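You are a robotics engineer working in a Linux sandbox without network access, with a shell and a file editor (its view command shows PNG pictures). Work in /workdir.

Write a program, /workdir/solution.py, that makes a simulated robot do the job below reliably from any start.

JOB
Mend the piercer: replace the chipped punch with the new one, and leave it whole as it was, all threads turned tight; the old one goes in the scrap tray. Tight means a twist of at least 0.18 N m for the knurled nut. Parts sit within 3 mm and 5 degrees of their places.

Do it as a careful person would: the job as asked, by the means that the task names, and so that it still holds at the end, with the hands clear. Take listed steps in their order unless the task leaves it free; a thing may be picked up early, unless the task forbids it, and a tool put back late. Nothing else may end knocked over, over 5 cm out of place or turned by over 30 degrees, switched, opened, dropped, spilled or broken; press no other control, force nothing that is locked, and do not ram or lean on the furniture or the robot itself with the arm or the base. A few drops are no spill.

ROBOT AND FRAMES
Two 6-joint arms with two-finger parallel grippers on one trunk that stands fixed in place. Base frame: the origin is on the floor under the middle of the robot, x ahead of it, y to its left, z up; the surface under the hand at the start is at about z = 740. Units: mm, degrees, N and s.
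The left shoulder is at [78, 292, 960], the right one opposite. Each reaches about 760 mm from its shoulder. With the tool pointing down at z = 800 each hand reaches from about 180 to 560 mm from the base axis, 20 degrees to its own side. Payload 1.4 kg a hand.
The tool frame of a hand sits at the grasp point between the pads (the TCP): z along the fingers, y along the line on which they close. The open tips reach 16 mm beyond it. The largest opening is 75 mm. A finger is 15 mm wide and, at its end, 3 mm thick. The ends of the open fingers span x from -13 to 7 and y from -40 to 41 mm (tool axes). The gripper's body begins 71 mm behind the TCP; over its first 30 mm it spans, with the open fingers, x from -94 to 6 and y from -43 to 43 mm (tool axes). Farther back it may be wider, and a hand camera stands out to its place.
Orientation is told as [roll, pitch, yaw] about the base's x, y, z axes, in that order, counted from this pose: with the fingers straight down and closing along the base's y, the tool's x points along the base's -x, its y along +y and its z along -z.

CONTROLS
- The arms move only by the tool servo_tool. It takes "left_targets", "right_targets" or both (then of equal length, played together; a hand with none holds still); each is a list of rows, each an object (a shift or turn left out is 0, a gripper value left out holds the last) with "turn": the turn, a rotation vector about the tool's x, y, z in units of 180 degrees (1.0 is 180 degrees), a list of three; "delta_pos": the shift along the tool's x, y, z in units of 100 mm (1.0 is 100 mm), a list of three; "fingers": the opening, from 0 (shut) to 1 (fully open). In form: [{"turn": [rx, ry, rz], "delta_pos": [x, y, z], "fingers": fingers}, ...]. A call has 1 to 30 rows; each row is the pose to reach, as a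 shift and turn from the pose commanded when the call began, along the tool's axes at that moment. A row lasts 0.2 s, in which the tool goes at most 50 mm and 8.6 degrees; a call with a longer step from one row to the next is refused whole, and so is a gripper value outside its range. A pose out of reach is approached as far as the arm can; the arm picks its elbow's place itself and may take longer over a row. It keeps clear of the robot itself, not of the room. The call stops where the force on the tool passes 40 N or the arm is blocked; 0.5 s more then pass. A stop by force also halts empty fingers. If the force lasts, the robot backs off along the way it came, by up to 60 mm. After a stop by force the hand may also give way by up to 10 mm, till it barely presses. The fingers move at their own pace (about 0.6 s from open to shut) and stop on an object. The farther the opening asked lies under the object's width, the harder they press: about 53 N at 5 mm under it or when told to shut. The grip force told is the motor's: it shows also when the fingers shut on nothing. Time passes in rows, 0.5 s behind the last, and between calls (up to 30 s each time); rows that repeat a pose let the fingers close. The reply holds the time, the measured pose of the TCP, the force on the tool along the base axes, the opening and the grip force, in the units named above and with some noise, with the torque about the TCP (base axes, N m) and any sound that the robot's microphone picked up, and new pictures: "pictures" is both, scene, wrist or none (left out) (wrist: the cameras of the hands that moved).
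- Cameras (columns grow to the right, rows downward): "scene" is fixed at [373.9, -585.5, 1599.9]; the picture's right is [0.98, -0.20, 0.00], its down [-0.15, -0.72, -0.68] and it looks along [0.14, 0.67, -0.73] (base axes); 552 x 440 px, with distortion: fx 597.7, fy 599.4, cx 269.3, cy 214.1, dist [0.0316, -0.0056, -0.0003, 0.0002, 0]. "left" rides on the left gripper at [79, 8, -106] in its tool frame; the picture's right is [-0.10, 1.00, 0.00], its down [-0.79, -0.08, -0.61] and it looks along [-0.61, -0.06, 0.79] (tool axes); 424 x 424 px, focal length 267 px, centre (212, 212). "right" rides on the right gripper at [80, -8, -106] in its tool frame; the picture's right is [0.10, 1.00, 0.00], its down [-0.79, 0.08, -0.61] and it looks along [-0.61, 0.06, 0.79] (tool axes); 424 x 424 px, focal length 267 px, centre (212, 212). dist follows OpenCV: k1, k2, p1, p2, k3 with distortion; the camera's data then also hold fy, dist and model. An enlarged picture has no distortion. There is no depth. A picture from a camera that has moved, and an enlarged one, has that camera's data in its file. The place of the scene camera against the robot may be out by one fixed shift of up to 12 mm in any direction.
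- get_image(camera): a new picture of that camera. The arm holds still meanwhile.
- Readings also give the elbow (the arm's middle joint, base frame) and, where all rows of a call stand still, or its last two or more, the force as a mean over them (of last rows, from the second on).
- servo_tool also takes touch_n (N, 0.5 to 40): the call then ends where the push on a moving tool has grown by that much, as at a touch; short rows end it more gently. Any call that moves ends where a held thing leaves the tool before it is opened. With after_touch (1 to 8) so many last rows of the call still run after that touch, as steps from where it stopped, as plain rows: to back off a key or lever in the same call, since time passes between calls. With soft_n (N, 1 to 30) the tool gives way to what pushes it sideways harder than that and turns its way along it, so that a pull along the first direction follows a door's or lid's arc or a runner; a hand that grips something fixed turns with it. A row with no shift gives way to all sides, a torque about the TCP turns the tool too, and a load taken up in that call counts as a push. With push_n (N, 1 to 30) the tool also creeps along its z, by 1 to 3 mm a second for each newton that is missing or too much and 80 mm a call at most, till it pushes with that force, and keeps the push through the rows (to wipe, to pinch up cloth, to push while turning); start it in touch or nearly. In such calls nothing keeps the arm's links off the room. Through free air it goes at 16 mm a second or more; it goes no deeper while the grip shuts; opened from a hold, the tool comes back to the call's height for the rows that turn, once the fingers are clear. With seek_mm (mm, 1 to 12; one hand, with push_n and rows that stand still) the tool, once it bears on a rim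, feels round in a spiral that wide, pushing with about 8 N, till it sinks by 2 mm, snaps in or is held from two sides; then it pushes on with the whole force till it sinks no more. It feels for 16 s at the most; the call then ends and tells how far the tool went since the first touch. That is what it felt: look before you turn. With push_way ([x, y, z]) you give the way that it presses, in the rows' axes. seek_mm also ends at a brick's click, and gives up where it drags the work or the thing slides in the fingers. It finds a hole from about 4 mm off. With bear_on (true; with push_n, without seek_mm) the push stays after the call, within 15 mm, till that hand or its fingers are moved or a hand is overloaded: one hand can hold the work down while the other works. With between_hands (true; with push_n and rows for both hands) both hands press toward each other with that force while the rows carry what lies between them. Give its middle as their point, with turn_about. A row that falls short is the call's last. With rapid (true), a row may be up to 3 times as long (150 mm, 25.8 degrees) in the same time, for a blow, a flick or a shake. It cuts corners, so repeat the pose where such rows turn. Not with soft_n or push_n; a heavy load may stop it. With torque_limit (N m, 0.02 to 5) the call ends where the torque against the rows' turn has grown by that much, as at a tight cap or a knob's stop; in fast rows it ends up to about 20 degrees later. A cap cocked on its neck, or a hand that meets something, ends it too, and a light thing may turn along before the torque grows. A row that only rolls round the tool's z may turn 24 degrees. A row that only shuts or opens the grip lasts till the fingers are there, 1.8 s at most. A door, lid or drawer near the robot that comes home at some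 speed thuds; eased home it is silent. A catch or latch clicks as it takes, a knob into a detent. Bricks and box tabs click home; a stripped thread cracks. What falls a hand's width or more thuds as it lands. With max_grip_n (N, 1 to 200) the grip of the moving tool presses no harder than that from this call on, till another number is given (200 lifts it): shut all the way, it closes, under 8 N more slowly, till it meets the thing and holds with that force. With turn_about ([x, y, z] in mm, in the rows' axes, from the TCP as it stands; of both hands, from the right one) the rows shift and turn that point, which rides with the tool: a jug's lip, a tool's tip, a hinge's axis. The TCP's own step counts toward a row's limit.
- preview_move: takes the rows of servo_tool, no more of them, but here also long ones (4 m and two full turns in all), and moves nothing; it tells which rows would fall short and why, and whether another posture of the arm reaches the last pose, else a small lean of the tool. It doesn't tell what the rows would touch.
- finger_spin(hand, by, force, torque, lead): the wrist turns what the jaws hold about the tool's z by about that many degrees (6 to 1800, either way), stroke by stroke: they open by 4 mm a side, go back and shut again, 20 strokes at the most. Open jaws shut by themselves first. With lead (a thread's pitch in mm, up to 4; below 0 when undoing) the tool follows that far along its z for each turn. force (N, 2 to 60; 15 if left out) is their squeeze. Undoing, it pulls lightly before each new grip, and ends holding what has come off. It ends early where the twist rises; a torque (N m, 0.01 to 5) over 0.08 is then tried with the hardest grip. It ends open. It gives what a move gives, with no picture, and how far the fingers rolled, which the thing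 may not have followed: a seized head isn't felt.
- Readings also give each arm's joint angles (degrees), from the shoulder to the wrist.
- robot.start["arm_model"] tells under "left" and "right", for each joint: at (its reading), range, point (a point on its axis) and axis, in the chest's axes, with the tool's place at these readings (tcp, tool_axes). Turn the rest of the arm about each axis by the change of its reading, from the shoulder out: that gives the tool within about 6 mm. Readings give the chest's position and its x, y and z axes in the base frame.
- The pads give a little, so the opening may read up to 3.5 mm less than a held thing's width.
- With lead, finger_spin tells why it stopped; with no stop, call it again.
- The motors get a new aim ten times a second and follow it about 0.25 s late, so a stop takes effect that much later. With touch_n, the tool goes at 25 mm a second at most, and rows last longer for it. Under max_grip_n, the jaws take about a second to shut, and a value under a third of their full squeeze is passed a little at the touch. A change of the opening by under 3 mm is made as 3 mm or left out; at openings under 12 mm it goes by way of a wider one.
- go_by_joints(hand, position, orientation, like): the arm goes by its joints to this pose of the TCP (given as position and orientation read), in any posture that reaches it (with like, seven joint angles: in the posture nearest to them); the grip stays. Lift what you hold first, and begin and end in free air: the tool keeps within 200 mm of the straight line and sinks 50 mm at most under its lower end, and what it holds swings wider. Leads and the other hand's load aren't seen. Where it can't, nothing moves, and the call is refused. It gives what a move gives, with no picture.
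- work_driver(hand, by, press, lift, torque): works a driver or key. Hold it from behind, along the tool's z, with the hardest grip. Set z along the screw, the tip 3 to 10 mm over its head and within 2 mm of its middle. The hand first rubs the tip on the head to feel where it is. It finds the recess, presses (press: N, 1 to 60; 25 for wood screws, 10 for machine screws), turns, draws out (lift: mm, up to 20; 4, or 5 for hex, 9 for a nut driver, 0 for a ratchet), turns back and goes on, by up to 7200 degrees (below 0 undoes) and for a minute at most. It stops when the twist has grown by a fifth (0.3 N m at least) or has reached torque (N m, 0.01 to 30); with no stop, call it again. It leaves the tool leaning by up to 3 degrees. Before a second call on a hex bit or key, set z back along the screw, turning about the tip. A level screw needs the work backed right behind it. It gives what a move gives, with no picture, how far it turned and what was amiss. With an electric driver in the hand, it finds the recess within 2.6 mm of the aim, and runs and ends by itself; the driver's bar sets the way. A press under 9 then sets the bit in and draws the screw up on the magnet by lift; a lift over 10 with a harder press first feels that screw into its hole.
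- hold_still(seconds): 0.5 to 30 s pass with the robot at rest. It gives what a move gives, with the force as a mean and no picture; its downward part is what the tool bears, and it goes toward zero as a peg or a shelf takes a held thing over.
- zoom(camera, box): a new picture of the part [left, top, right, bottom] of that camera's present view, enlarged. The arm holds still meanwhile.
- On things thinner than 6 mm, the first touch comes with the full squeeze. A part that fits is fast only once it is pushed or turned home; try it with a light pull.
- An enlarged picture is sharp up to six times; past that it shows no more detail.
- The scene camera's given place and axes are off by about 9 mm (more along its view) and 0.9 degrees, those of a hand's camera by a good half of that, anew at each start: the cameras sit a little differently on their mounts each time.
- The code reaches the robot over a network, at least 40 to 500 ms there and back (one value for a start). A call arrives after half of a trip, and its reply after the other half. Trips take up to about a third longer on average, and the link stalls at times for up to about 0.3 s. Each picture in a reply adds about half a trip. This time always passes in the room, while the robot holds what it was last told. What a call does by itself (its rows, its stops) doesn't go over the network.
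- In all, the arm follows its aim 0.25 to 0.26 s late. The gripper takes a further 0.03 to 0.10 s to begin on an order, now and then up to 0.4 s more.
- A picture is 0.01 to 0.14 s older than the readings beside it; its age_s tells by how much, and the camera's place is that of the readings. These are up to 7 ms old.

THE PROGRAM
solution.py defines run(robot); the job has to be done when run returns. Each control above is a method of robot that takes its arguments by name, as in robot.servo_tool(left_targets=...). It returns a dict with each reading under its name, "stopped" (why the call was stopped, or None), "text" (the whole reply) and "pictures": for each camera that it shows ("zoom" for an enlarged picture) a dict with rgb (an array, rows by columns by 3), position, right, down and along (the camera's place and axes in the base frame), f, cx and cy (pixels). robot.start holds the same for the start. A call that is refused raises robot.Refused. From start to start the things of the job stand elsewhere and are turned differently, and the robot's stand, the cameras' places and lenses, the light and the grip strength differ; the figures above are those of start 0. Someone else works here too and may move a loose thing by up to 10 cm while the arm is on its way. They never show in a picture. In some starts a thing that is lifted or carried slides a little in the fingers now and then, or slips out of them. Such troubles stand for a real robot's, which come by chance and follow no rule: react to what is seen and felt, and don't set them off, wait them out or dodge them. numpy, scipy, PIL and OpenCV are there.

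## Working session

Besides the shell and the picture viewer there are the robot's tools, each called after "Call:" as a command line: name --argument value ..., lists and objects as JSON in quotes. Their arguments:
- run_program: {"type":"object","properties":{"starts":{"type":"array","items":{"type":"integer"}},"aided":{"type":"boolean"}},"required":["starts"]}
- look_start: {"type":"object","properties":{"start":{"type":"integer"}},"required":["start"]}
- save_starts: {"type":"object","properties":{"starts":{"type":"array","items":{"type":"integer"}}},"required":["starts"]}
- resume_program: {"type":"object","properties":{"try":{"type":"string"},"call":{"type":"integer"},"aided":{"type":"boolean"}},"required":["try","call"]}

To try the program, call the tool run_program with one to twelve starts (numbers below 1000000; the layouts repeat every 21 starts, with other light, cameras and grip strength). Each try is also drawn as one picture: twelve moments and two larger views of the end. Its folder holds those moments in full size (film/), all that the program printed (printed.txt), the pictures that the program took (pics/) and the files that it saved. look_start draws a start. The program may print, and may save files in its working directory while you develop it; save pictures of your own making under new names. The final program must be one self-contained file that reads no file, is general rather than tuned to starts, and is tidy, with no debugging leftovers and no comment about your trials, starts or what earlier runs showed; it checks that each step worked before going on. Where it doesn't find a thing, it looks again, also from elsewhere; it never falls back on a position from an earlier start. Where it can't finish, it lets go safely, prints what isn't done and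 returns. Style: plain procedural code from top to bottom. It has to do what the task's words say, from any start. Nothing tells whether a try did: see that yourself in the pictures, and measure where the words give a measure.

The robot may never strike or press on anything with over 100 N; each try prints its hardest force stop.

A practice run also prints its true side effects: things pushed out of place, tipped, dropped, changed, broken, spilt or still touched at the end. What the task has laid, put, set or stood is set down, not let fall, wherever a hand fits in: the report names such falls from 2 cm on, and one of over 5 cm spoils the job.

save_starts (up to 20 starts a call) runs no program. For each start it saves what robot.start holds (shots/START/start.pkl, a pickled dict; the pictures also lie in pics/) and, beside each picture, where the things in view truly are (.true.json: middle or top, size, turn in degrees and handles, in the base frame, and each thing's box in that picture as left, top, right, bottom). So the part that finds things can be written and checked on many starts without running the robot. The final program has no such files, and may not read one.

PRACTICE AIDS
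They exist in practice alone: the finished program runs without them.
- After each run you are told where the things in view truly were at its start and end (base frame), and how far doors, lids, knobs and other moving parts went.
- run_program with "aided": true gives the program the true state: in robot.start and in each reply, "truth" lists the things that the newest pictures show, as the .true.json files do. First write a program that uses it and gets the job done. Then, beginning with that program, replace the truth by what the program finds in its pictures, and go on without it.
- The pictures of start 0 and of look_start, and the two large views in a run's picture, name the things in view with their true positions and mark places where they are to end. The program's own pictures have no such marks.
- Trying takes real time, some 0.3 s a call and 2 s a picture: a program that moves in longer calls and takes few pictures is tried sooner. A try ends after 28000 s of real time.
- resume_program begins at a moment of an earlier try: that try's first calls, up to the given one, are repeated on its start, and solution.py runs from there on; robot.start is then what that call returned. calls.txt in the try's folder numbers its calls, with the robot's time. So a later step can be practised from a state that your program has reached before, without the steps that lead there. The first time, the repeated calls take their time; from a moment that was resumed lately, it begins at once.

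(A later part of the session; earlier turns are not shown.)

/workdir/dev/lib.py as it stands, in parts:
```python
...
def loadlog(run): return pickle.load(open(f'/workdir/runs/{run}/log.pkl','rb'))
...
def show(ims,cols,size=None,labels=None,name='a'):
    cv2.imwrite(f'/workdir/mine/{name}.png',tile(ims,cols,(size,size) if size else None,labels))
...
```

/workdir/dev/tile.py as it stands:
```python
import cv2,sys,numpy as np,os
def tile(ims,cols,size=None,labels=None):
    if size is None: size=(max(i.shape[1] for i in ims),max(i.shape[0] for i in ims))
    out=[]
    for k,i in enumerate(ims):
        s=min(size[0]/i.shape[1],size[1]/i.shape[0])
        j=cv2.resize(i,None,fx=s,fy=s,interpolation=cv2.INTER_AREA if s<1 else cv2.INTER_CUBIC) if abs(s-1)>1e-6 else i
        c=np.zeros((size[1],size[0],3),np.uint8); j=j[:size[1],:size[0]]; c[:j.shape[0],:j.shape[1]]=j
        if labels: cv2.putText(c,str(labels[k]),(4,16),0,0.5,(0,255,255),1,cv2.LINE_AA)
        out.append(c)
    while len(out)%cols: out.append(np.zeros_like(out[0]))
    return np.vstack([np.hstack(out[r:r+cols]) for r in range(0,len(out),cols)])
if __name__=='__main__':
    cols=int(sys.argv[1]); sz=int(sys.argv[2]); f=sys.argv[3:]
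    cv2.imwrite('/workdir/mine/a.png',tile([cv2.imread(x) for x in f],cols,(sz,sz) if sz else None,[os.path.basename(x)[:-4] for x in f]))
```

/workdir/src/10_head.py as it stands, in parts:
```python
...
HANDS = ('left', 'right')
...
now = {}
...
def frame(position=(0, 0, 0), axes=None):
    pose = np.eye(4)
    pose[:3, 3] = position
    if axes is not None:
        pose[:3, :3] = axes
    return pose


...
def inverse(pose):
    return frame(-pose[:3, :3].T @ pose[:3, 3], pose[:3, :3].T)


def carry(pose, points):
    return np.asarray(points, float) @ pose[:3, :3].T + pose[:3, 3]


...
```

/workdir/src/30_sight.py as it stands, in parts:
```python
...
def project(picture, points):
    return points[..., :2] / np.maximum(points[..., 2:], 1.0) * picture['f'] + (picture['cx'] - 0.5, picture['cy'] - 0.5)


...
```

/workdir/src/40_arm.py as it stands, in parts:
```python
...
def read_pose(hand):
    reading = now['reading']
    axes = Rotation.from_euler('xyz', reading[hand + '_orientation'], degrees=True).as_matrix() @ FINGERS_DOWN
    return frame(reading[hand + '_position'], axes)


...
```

```bash
cd /workdir; grep -v "TEXT \['taken\|fit#" runs/016_start0/log.txt; for s in 2 5; do echo; grep -v "TEXT \['taken\|fit#" runs/016_start$s/log.txt | sed 's/\] [0-9.]* [0-9.]* \[.*\] \[/] [/' ; done
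```

```text
[5 t10 w6] tips True
[7 t13 w12] holder True [502.84  64.93 750.99] [-0.09 -0.43  0.    1.92 -1.16  0.11]
[11 t24 w18] tips True
[13 t26 w22] holder True [498.06  73.75 751.66] [ 0.15 -0.32 -0.11  0.46  2.24 -0.12]
[24 t52 w39] NUT [-0.03 84.02 30.08]
[25 t54 w41] 24.2 53.1 [-1.9, -0.5, 1.7] [0.02, -0.05, 0.02]
[26 t56 w44] turned -55 [-0.4  1.9  0.4  0.3  0.2 -1.1] 24.2 53.4 [0.1, 0.8, 3.4] [0.04, -0.2, -0.16]
[27 t57 w48] turned -50 [-1.  -0.1  1.3  0.3 -0.1 -0.8] 24.2 52.8 [3.1, 0.8, -2.2] [-0.12, 0.03, -0.08]
[28 t59 w50] turned -45 [-1.5 -0.2  1.   0.4  0.  -0.5] 24.2 52.8 [1.2, 0.2, -1.1] [-0.03, -0.19, -0.07]
[29 t60 w54] turned -40 [-0.7  2.   1.2  0.4  0.2 -0.2] 24.2 53.3 [0.6, -1.5, -2.7] [0.07, -0.23, -0.05]
[30 t62 w57] turned -35 [-0.7  2.   1.3  0.4  0.3 -0.4] 24.2 53.0 [0.8, -0.6, -1.7] [0.13, -0.25, -0.05]
[31 t64 w60] turned -30 [-1.6 -0.1  1.2  0.4  0.3 -0.6] 24.2 53.1 [2.8, 0.1, -1.1] [-0.01, 0.06, -0.02]
[32 t65 w63] turned -25 [-1.8 -0.1  1.1  0.5  0.3 -0.2] 24.2 52.9 [1.1, 0.7, -0.3] [0.0, -0.14, -0.03]
[33 t67 w66] turned -20 [-1.2  2.5  1.3  0.3  0.3 -0.1] 24.2 52.7 [1.1, -1.0, -1.6] [0.15, -0.01, -0.03]
[34 t69 w72] turned 20 [-3.3 -0.8  0.5  0.4  0.5 -0.4] 24.2 52.8 [-2.6, 2.0, 0.4] [-0.06, -0.12, -0.05]
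[35 t72 w77] turned 60 [-3.4 -1.2  1.   0.1  0.4 -0.7] 24.2 52.5 [-3.8, 2.1, 1.3] [-0.11, -0.15, -0.03]
[36 t74 w83] turned 20 [-2.5  1.3  1.3  0.3  0.3  0.1] 24.2 53.0 [2.6, -0.6, -1.7] [0.02, 0.14, 0.03]
[37 t77 w88] turned -20 [-1.6  2.4  0.3  0.5  0.3  0.2] 24.2 53.4 [-2.0, 0.5, 2.0] [0.04, 0.07, 0.04]
[38 t79 w92] turned -25 [-1.6  2.2  0.3  0.5  0.4  0.4] 24.2 52.7 [-2.0, 0.1, 1.4] [0.03, 0.14, 0.04]
[39 t80 w96] turned -30 [-1.4  2.2  0.6  0.3  0.2  0.5] 24.2 53.1 [-1.2, 0.6, 0.5] [0.16, 0.06, 0.08]
[40 t82 w99] turned -35 [-1.2  2.2  0.6  0.3  0.1  0.5] 24.2 53.1 [-2.2, 0.6, 0.4] [-0.1, 0.14, 0.03]
[41 t83 w102] turned -40 [-0.9  2.2  0.4  0.2  0.   0.4] 24.2 53.7 [-1.7, -0.4, 0.5] [0.04, 0.1, 0.03]
[42 t85 w106] turned -45 [-0.8  1.9  0.4  0.2  0.   0.6] 24.2 53.4 [-0.6, 0.5, 0.5] [-0.04, 0.14, 0.03]
[43 t86 w109] turned -50 [-0.8  1.9  0.3  0.2  0.1  0.4] 24.2 53.0 [-1.8, 0.4, -0.1] [-0.04, 0.18, 0.03]
[44 t88 w112] turned -55 [-0.7  1.8  0.3  0.2  0.   0.9] 24.2 52.4 [-3.2, 0.2, 0.8] [0.02, -0.13, 0.06]
[45 t90 w115] turned -60 [-0.7  1.7  0.4  0.1 -0.1  1.7] 24.2 53.0 [-1.8, 0.1, 0.6] [0.03, 0.08, 0.25]
[46 t91 w117] 42.2 0.1 [-1.2, -0.5, 0.1] [-0.02, -0.01, 0.06]
[49 t97 w121] NUT [-0.08 84.01 30.05]
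[50 t99 w123] 24.5 52.9 [-1.6, 1.6, 0.3] [0.01, -0.03, 0.0]
[51 t101 w127] turned 50 [-0.1 -0.5  0.  -0.1  0.1  2.4] 24.5 52.7 [1.7, -0.2, -2.2] [-0.11, 0.0, 0.35]
[52 t103 w131] turned 40 [ 0.1 -0.7 -0.1  0.  -0.4  3.1] 24.5 53.3 [2.1, -1.9, -1.9] [0.29, 0.12, 0.51]
[53 t104 w135] turned 30 [ 2.2  1.5  0.1  0.3 -0.6  2. ] 24.8 52.9 [2.9, -1.5, -2.8] [0.05, -0.01, 0.22]
[54 t106 w139] turned 20 [ 3.3  0.9 -0.4  0.2 -0.9  1.5] 24.2 53.3 [0.0, -1.3, -1.9] [0.14, -0.05, 0.13]
[55 t108 w142] turned 10 [ 4.3  0.3  0.  -0.2 -1.3  3.5] 24.5 53.3 [3.9, -1.0, -3.3] [-0.01, 0.07, 0.47]
[56 t110 w146] turned 0 [ 2.8  1.4  0.2 -0.2 -0.7  2.2] 24.8 53.7 [-0.3, -1.4, -4.5] [0.1, -0.06, 0.3]
[57 t112 w149] turned -10 [ 2.9 -1.5 -0.6 -0.1 -1.   1.6] 24.2 53.1 [-1.2, 1.3, 0.4] [0.08, -0.02, 0.23]
[58 t113 w153] turned -20 [ 4.3 -0.6 -0.6 -0.5 -1.   3.5] 24.5 53.1 [-2.1, -0.5, -0.3] [-0.07, 0.01, 0.49]
[59 t115 w156] turned -30 [ 2.8 -0.1 -0.5 -0.2 -0.6  2.7] 24.8 53.0 [-0.4, -1.0, 1.2] [-0.05, 0.08, 0.3]
[60 t117 w160] turned -40 [ 3.6 -1.1 -0.6 -0.7 -0.9  1.6] 24.2 53.1 [-1.7, -0.5, -0.6] [0.04, -0.07, 0.2]
[61 t119 w164] turned -50 [ 3.5 -2.4 -0.5 -0.8 -0.6  3.3] 24.5 53.0 [-1.9, -1.5, -0.2] [0.0, 0.15, 0.48]
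[62 t121 w168] turned -60 [ 2.4 -0.3 -0.5 -0.6 -0.3  2.2] 24.8 53.1 [-1.7, -0.2, -0.2] [-0.01, 0.1, 0.28]
[63 t122 w169] 41.8 0.1 [-1.4, 0.0, -0.1] [0.02, -0.03, 0.05]
[66 t128 w174] NUT [-0.03 83.99 30.1 ]
[67 t131 w176] 25.0 52.7 [0.0, -0.4, 1.0] [0.14, 0.25, 0.02]
[68 t132 w179] turned 50 [ 0.3  1.6  0.3  0.1 -0.2  1.2] 24.5 53.0 [2.2, -1.5, -1.4] [0.04, 0.01, 0.1]
[69 t134 w183] turned 40 [ 0.8  1.2  0.3 -0.2 -0.1  3.2] 24.5 53.3 [2.6, -1.6, -1.1] [0.26, 0.1, 0.5]
[70 t136 w186] turned 30 [ 1.2 -0.7  0.4  0.1 -0.6  2. ] 24.8 53.5 [2.3, -0.4, -2.9] [-0.02, 0.04, 0.33]
[71 t138 w190] turned 20 [ 3.8  1.8  0.3  0.2 -0.8  1.4] 24.5 53.4 [0.6, -0.2, -2.5] [0.1, 0.0, 0.12]
[72 t140 w193] turned 10 [ 4.6  0.8  0.5 -0.2 -1.   3.5] 24.2 53.0 [2.6, -2.0, -1.9] [0.24, 0.02, 0.45]
[73 t141 w197] turned 0 [ 2.6 -1.1  0.3 -0.1 -0.7  2.4] 24.8 53.3 [2.2, -0.1, -2.6] [-0.06, 0.01, 0.37]
[74 t143 w200] turned -10 [ 3.8  1.1  0.5 -0.2 -0.9  1.1] 24.5 52.9 [1.2, -1.6, -4.0] [0.17, -0.04, 0.18]
[75 t145 w204] turned -20 [ 3.7 -2.7 -0.2 -0.2 -0.9  2.9] 24.2 53.1 [-0.8, 0.6, -0.5] [-0.06, 0.11, 0.45]
[76 t147 w207] turned -30 [ 3.5 -0.1 -0.1 -0.5 -0.6  2.6] 24.8 53.3 [0.1, -0.7, 0.9] [0.04, 0.08, 0.4]
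[77 t148 w211] turned -40 [ 2.8 -3.  -0.1 -0.5 -0.7  0.8] 24.5 53.2 [-2.2, 1.0, 1.8] [-0.13, 0.09, 0.16]
[78 t150 w214] turned -50 [ 3.5 -1.7 -0.  -0.8 -0.6  2.6] 24.2 53.3 [-2.3, -0.8, 0.3] [0.0, -0.04, 0.37]
[79 t152 w217] turned -60 [ 2.3 -1.5  0.1 -0.7 -0.4  2.7] 24.8 53.0 [-1.1, -0.6, 0.3] [-0.03, 0.08, 0.39]
[82 t155 w221] NUT [ 0.01 84.04 30.21]

[5 t11 w6] tips True
[7 t13 w12] holder True [492.83 -92.86 751.3 ] [ 0.04 -0.32  0.    1.33  0.57 -0.01]
[11 t25 w18] tips True
[13 t26 w22] holder True [507.97 -70.95 751.72] [ 0.07 -0.31 -0.12  0.35  0.67 -0.09]
[25 t53 w39] NUT [ -0.04 -84.05  29.88]
[26 t54 w41] [-0.14, 0.09, -0.01]
[27 t56 w44] turned -55 [ 0.6 -1.2 -1.  -0.2  0.2 -1. ] [-0.21, 0.11, -0.09]
[28 t57 w47] turned -50 [ 0.6 -1.3 -1.  -0.1 -0.2 -0.3] [-0.17, 0.11, -0.03]
[29 t59 w50] turned -45 [ 0.4 -1.4 -0.9 -0.1 -0.2 -0.3] [-0.3, 0.1, -0.04]
[30 t60 w53] turned -40 [ 0.3 -1.3 -1.1  0.  -0.3 -0.2] [-0.25, 0.08, -0.05]
[31 t62 w57] turned -35 [ 0.5 -1.2 -0.9  0.   0.  -0.1] [0.21, 0.01, -0.06]
[32 t63 w60] turned -30 [ 0.3 -1.2 -0.8  0.  -0.1 -0.3] [0.04, -0.12, -0.06]
[33 t64 w63] turned -25 [ 0.3 -0.9 -0.8  0.  -0.1 -0.7] [0.21, -0.02, -0.09]
[34 t66 w67] turned -20 [ 0.3 -1.  -0.8  0.1 -0.1 -0.5] [0.28, 0.09, -0.07]
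[35 t68 w73] turned 20 [-0.2 -1.2 -1.4  0.3  0.1 -0.2] [-0.01, -0.14, -0.02]
[36 t70 w79] turned 60 [-0.2 -1.1 -1.2  0.1  0.2 -0.1] [-0.01, -0.14, -0.02]
[37 t73 w84] turned 20 [-0.4  0.7 -0.7  0.1  0.2  0.3] [-0.02, -0.12, 0.02]
[38 t75 w89] turned -20 [-0.7  0.5 -1.3  0.1  0.1  0.3] [0.06, -0.01, -0.02]
[39 t77 w92] turned -25 [-0.7  0.5 -1.4 -0.   0.1  0.1] [-0.06, -0.03, -0.02]
[40 t78 w95] turned -30 [-0.8  0.7 -1.4 -0.   0.2  0.3] [0.12, -0.03, -0.02]
[41 t79 w99] turned -35 [-0.8  0.7 -1.4 -0.1  0.1  0.1] [0.08, -0.02, 0.01]
[42 t81 w102] turned -40 [-0.3  0.5 -1.4 -0.1  0.   0.3] [0.07, -0.01, 0.0]
[43 t82 w105] turned -45 [-0.3  0.4 -1.6 -0.1 -0.2  0.6] [0.15, 0.04, 0.03]
[44 t84 w108] turned -50 [-0.5  0.6 -1.6 -0.1 -0.2  0.5] [0.07, -0.03, 0.03]
[45 t85 w111] turned -55 [-0.4  0.5 -1.6 -0.1  0.   0.6] [0.09, -0.09, 0.07]
[46 t86 w114] turned -60 [-0.6  0.5 -1.6 -0.2 -0.1  1. ] [-0.02, 0.03, 0.1]
[47 t88 w116] [0.02, 0.0, 0.04]
[50 t93 w120] NUT [  0.07 -84.01  29.82]
[51 t95 w123] [0.01, 0.16, 0.02]
[52 t97 w126] turned 50 [ 0.6  0.3 -0.  -0.2 -0.3  1.4] [-0.11, -0.07, 0.22]
[53 t98 w129] turned 40 [ 1.3  0.2  0.2 -0.1 -0.4  3. ] [-0.13, -0.02, 0.42]
[54 t100 w133] turned 30 [ 1.8  0.   0.2  0.1 -0.6  2.8] [-0.04, -0.02, 0.44]
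[55 t102 w136] turned 20 [ 2.2  0.1  0.7  0.3 -0.5  1.6] [0.01, 0.06, 0.2]
[56 t103 w139] turned 10 [ 2.8  2.9  0.4  0.1 -0.7  2.5] [0.12, 0.1, 0.32]
[57 t105 w142] turned 0 [ 3.5 -0.2  0.5  0.1 -0.9  3. ] [-0.09, 0.0, 0.47]
[58 t106 w145] turned -10 [ 2.1  1.6  0.6 -0.1 -0.6  2.1] [-0.01, -0.08, 0.22]
[59 t108 w149] turned -20 [ 3.5 -1.3 -0.5 -0.  -0.7  2.1] [0.01, -0.02, 0.25]
[60 t110 w152] turned -30 [ 2.5  0.4 -0.4 -0.5 -1.   3.2] [-0.16, -0.02, 0.48]
[61 t111 w155] turned -40 [ 2.  -2.  -0.3 -0.5 -0.4  1.8] [-0.11, -0.03, 0.23]
[62 t113 w158] turned -50 [ 2.3 -0.7 -0.4 -0.7 -0.6  2. ] [0.02, -0.05, 0.28]
[63 t114 w161] turned -60 [ 1.8 -1.1 -0.4 -0.8 -0.5  3.3] [-0.11, 0.15, 0.47]
[64 t116 w163] [0.01, -0.07, 0.03]
[67 t121 w167] NUT [  0.04 -84.01  29.78]
[68 t123 w169] [0.01, 0.1, 0.05]
[69 t125 w172] turned 50 [ 0.7 -0.   0.2  0.3 -0.2  1.5] [0.05, 0.22, 0.25]
[70 t126 w175] turned 40 [ 1.3  3.4 -0.1  0.5 -0.7  2.1] [0.03, -0.04, 0.22]
[71 t128 w178] turned 30 [ 2.7  1.4 -0.   0.5 -0.8  3.2] [-0.05, 0.03, 0.52]
[72 t130 w181] turned 20 [ 1.8 -0.2  0.2  0.2 -0.5  2. ] [-0.1, -0.15, 0.27]
[73 t131 w184] turned 10 [ 2.1  2.1  0.3  0.1 -0.6  1.7] [0.02, 0.1, 0.21]
[74 t133 w187] turned 0 [ 3.1  2.   0.4 -0.2 -0.9  3.6] [-0.06, 0.04, 0.53]
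[75 t134 w190] turned -10 [ 2.  -1.3  0.  -0.2 -0.6  2. ] [-0.17, -0.16, 0.32]
[76 t136 w193] turned -20 [ 2.4  1.  -0.5 -0.1 -0.9  1.4] [0.01, -0.07, 0.16]
[77 t138 w196] turned -30 [ 2.8 -0.  -0.7 -0.6 -0.9  3.6] [0.02, 0.01, 0.57]
[78 t139 w199] turned -40 [ 1.3  0.  -0.5 -0.6 -0.4  2.4] [0.09, -0.12, 0.36]
[79 t141 w202] turned -50 [ 2.3 -3.  -0.4 -0.6 -0.6  1.4] [-0.15, 0.06, 0.17]
[80 t142 w206] turned -60 [ 1.9 -1.5 -0.5 -0.9 -0.5  3.5] [0.0, 0.07, 0.54]
[83 t145 w209] NUT [ -0.01 -83.99  30.03]

[5 t10 w6] tips True
[7 t11 w10] holder True [491.69  72.96 751.28] [-0.12 -0.28  0.06  1.48 -1.1   0.15]
[11 t21 w15] tips True
[13 t23 w19] holder True [491.34  60.98 751.45] [-0.06 -0.18  0.01  1.05 -0.87  0.1 ]
[24 t43 w33] NUT [-0.02 84.05 30.  ]
[25 t45 w35] [-0.03, 0.04, -0.02]
[26 t46 w37] turned -55 [ 0.2  0.8  1.3  0.   0.  -0.7] [-0.12, 0.32, -0.12]
[27 t47 w40] turned -50 [-0.1  0.9  1.2 -0.  -0.1 -0.4] [-0.2, 0.31, -0.05]
[28 t48 w42] turned -45 [-0.2  0.8  1.3 -0.   0.   0.1] [-0.02, 0.16, -0.02]
[29 t50 w44] turned -40 [ 0.   1.   1.2  0.   0.1 -0. ] [-0.02, -0.21, -0.02]
[30 t51 w47] turned -35 [-0.1  0.8  1.2  0.1  0.  -0.1] [0.01, 0.0, 0.0]
[31 t52 w49] turned -30 [-0.2  0.6  1.3  0.  -0.  -0.1] [0.0, 0.27, -0.03]
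[32 t53 w52] turned -25 [-0.2  0.6  1.2  0.1  0.  -0. ] [-0.12, -0.11, -0.04]
[33 t54 w54] turned -20 [-0.6  0.6  1.3  0.1  0.1 -0.2] [-0.11, 0.33, -0.03]
[34 t56 w59] turned 20 [-1.2  0.3  0.4  0.1  0.2 -0.4] [-0.03, -0.03, -0.02]
[35 t59 w63] turned 60 [-1.4 -0.4  0.8  0.2  0.4 -0.1] [-0.08, -0.32, -0.05]
[36 t61 w68] turned 20 [-0.5  1.6  1.2  0.1  0.1  0.6] [-0.23, -0.1, 0.07]
[37 t63 w73] turned -20 [-0.8  1.4  0.2 -0.   0.1  0.4] [0.04, -0.23, 0.04]
[38 t64 w75] turned -25 [-0.8  1.   0.3  0.   0.1  0.3] [-0.23, 0.08, 0.08]
[39 t66 w77] turned -30 [-0.4  1.3  0.4  0.  -0.   0.7] [-0.14, 0.17, 0.05]
[40 t67 w79] turned -35 [-0.   1.8  0.5  0.1  0.2  0.6] [-0.08, 0.11, 0.04]
[41 t68 w82] turned -40 [-0.7  0.1  0.4  0.2 -0.1  0.3] [-0.17, 0.38, -0.01]
[42 t69 w84] turned -45 [-0.6  0.1  0.4  0.3  0.1  0.6] [-0.14, 0.15, 0.03]
[43 t70 w86] turned -50 [-0.5  0.1  0.4  0.2  0.1  0.2] [-0.23, 0.2, 0.06]
[44 t72 w89] turned -55 [-0.5  0.1  0.4  0.2  0.1  0.7] [0.0, 0.34, 0.07]
[45 t73 w92] turned -60 [-0.2  0.1  0.3  0.3  0.   1.4] [0.02, 0.12, 0.22]
[46 t74 w93] [0.04, 0.0, 0.03]
[49 t79 w97] NUT [-0.02 83.97 29.97]
[50 t80 w98] [-0.01, 0.06, -0.04]
[51 t82 w101] turned 50 [-0.3  0.6 -0.1  0.2 -0.1  2.7] [0.14, 0.06, 0.41]
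[52 t83 w104] turned 40 [-0.2  0.3 -0.2 -0.3  0.2  3.7] [0.32, 0.08, 0.61]
[53 t85 w107] turned 30 [ 0.6 -0.2 -0.2 -0.1 -0.3  4. ] [-0.05, -0.04, 0.58]
[54 t86 w110] turned 20 [ 3.1  0.6 -0.1  0.  -0.5  2.6] [0.06, 0.06, 0.31]
[55 t88 w113] turned 10 [ 4.1 -0.   0.1 -0.2 -1.   3.3] [0.23, 0.04, 0.47]
[56 t89 w116] turned 0 [ 3.7 -0.5  0.1 -0.3 -0.8  4.4] [0.0, -0.04, 0.58]
[57 t90 w119] turned -10 [ 2.9  0.2  0.  -0.4 -0.7  2.8] [0.04, 0.01, 0.37]
[58 t92 w122] turned -20 [ 3.7 -0.9 -0.9 -0.6 -0.7  2.6] [0.09, -0.02, 0.42]
[59 t93 w125] turned -30 [ 3.4 -1.5 -0.9 -0.6 -0.6  3.7] [0.01, 0.09, 0.6]
[60 t94 w128] turned -40 [ 2.4 -0.6 -0.8 -0.5 -0.3  2.6] [0.02, -0.01, 0.37]
[61 t96 w131] turned -50 [ 3.1 -1.9 -0.9 -0.8 -0.4  2.3] [-0.02, 0.0, 0.32]
[62 t97 w133] turned -60 [ 2.2 -2.  -1.  -0.9 -0.2  3.9] [0.06, 0.09, 0.59]
[63 t98 w134] [0.01, -0.09, 0.04]
[66 t104 w138] NUT [ 0.01 83.95 29.99]
[67 t106 w141] [0.1, 0.15, 0.07]
[68 t107 w144] turned 50 [ 1.   0.9  0.5 -0.1 -0.3  2.3] [0.23, 0.24, 0.39]
[69 t108 w147] turned 40 [ 2.3  1.1  0.5 -0.  -0.7  2.4] [0.23, 0.15, 0.37]
[70 t110 w150] turned 30 [ 3.5  0.7  0.5 -0.2 -0.5  4.4] [-0.03, 0.04, 0.61]
[71 t111 w153] turned 20 [ 2.7 -0.9  0.5 -0.4 -0.7  3.3] [-0.13, 0.08, 0.44]
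[72 t112 w156] turned 10 [ 3.4 -1.3  0.6 -0.  -1.   2.3] [0.22, 0.03, 0.29]
[73 t114 w158] turned 0 [ 4.7 -0.1  0.7 -0.6 -0.9  4.4] [0.22, 0.02, 0.65]
[74 t115 w161] turned -10 [ 2.3 -1.7  0.8 -0.3 -0.7  2.7] [-0.21, 0.09, 0.48]
[75 t117 w164] turned -20 [ 3.2 -0.5 -0.4 -0.4 -0.8  2.1] [-0.11, -0.07, 0.28]
[76 t118 w167] turned -30 [ 3.7 -2.  -0.2 -0.8 -0.7  4. ] [-0.04, 0.11, 0.61]
[77 t120 w170] turned -40 [ 2.8 -1.7 -0.1 -0.6 -0.4  3.4] [-0.05, 0.05, 0.46]
[78 t121 w172] turned -50 [ 2.3 -1.9 -0.2 -0.7 -0.6  1.9] [-0.11, 0.06, 0.19]
[79 t122 w175] turned -60 [ 2.2 -2.2 -0.3 -0.7  0.   3.9] [0.15, 0.12, 0.62]
[82 t124 w178] NUT [-0.01 84.03 30.1 ]
```

```bash
cd /workdir
cat > /tmp/t.py <<'EOF'
exec(open('/workdir/dev/lib.py').read())
ims=[]
for s in (0,3,7,12):
    S=pickle.load(open(f'/workdir/shots/{s}/start.pkl','rb')); pic=S['pictures']['scene']; now['reading']=S
    C=inverse(frame(pic['position'],np.c_[pic['right'],pic['down'],pic['along']]))
    im=cv2.resize(pic['rgb'][:,:,::-1],None,fx=3,fy=3,interpolation=cv2.INTER_CUBIC)
    for h in HANDS:
        T=read_pose(h)
        for p,c in (((0,0,0),(0,255,0)),((79,8,-106),(0,0,255)),((0,0,-106),(255,0,0)),((0,0,-200),(255,0,0)),((-94,43,-71),(0,255,255)),((-94,-43,-71),(0,255,255))):
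            q=project(pic,carry(C@T,p))*3; cv2.circle(im,(int(q[0]),int(q[1])),5,c,-1)
    ims.append(im[:700,:900])
    print(S['arm_model']['left']['range'],S['left_position'],S['right_position'],pic['position'])
show(ims,2)
EOF
python3 /tmp/t.py; ls runs/015_start0/film
```

```text
[[-148.0, 173.0], [-88.0, 118.0], [0.0, 0.0], [2.0, 175.0], [-88.0, 88.0], [2.0, 178.0], [-118.0, 118.0]] [278.4, 185.6, 1022.1] [284.6, -429.6, 971.4] [ 373.9 -585.5 1599.9]
[[-148.0, 173.0], [-88.0, 118.0], [0.0, 0.0], [2.0, 175.0], [-88.0, 88.0], [2.0, 178.0], [-118.0, 118.0]] [344.5, 195.1, 973.8] [310.2, -121.3, 1007.4] [ 220.5 -753.5 1695.9]
[[-148.0, 173.0], [-88.0, 118.0], [0.0, 0.0], [2.0, 175.0], [-88.0, 88.0], [2.0, 178.0], [-118.0, 118.0]] [306.8, 130.1, 973.8] [273.2, -443.8, 970.8] [ 224.6 -753.7 1881.7]
[[-148.0, 173.0], [-88.0, 118.0], [0.0, 0.0], [2.0, 175.0], [-88.0, 88.0], [2.0, 178.0], [-118.0, 118.0]] [303.5, 252.5, 1008.6] [266.6, -67.3, 972.8] [ 291.   733.8 1330.2]
00_457s.png
01_484s.png
02_539s.png
03_567s.png
04_599s.png
05_631s.png
06_703s.png
07_740s.png
08_781s.png
09_824s.png
10_914s.png
11_934s.png
```

View /workdir/mine/a.png

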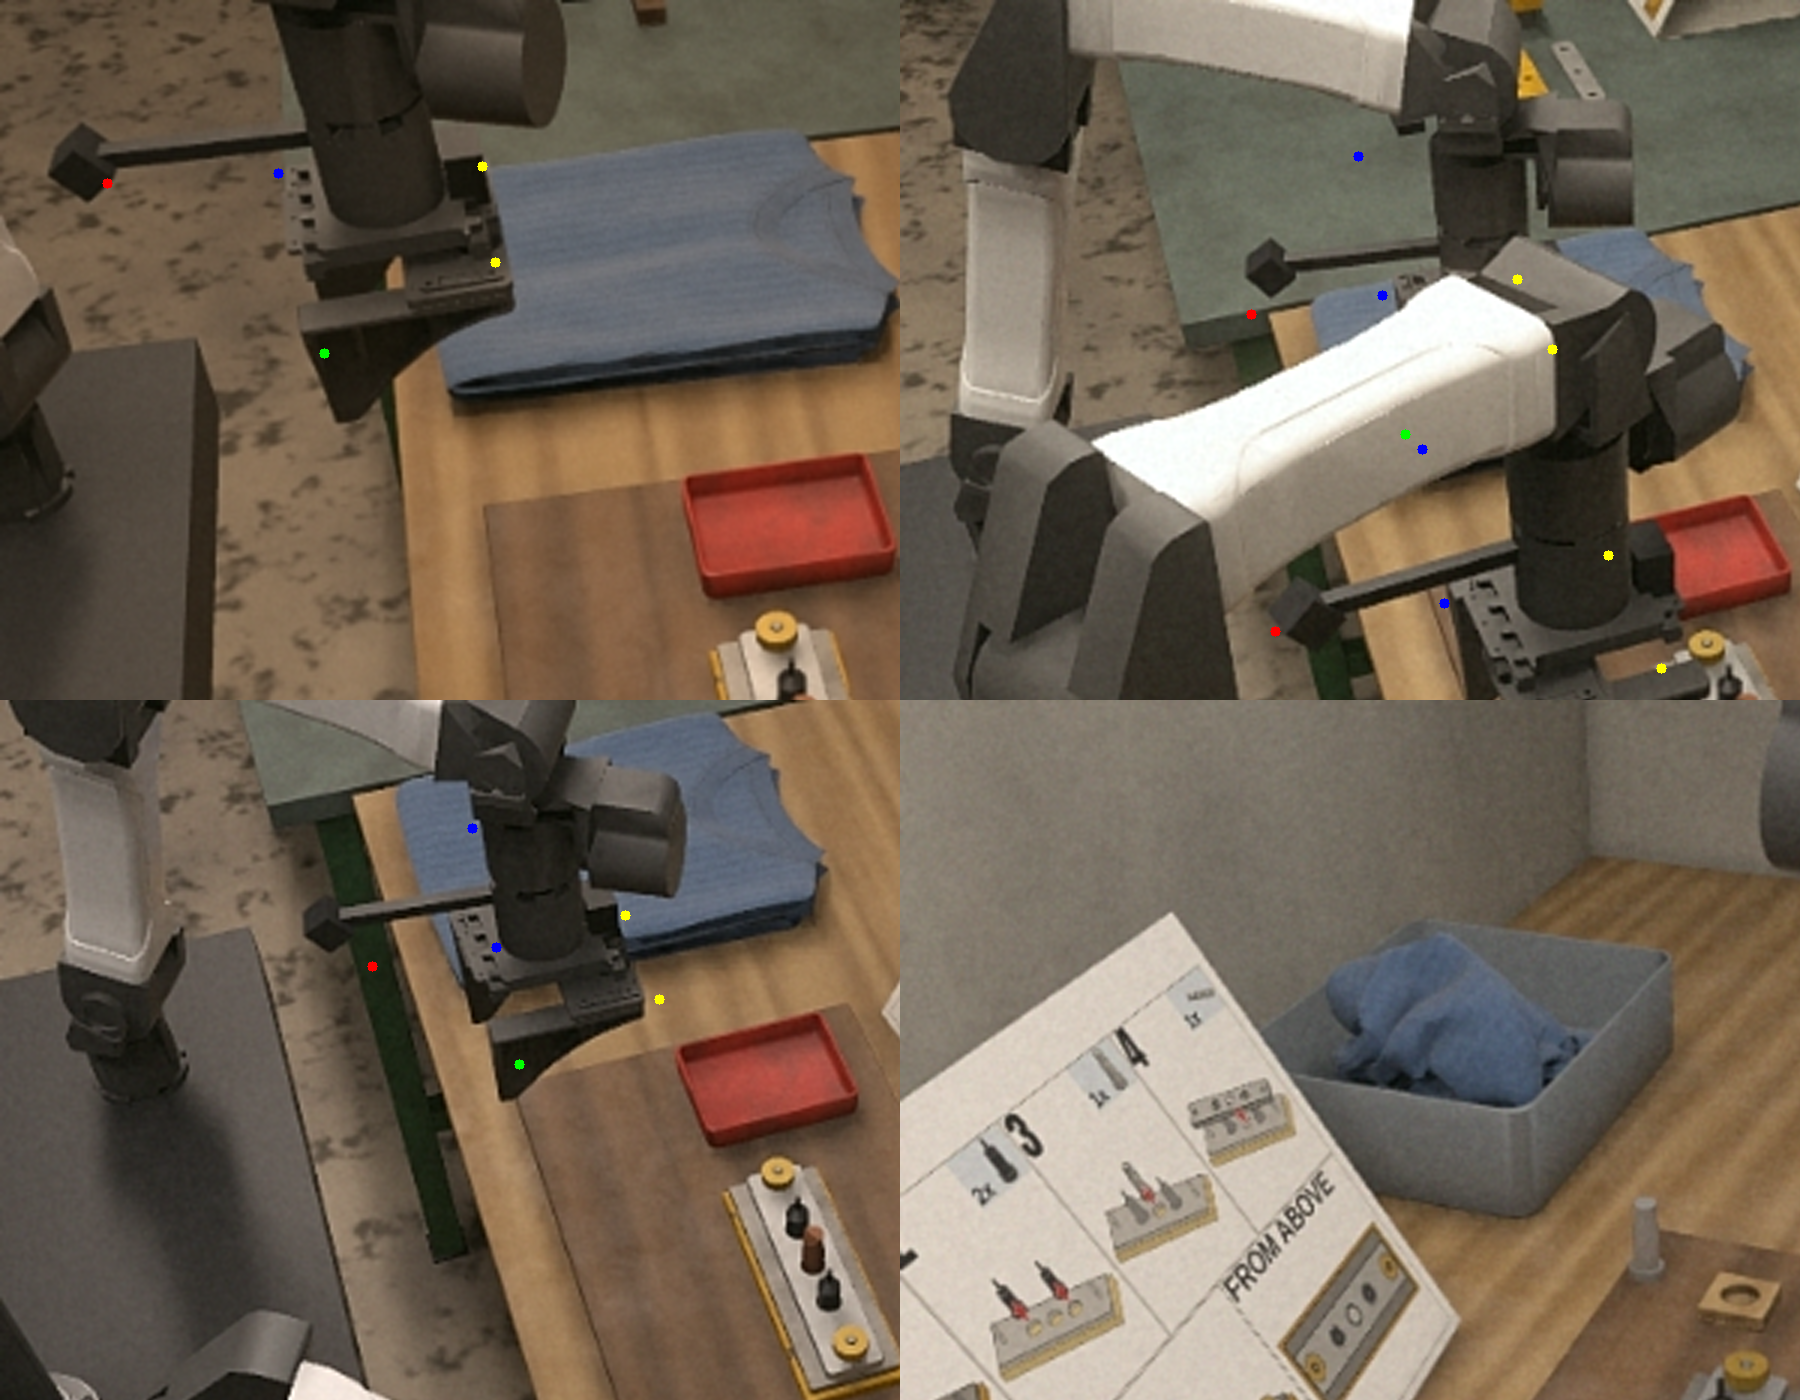

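```bash
cd /workdir && cat > /tmp/t.py <<'EOF'
exec(open('/workdir/dev/lib.py').read())
ims=[]
for r in ('016_start0','016_start2','016_start5','009_start3','009_start4'):
    try: L=loadlog(r)
    except Exception as e: print(r,e); continue
    if not isinstance(L,dict) or 'fits' not in L: continue
    fs=[f for f in L['fits'] if f['name']=='HOLDER'][:2]
    ims+=[f['picture']['rgb'][:,:,::-1] for f in fs]
show(ims,3,560)
EOF
python3 /tmp/t.py
```

```text
(no output)
```

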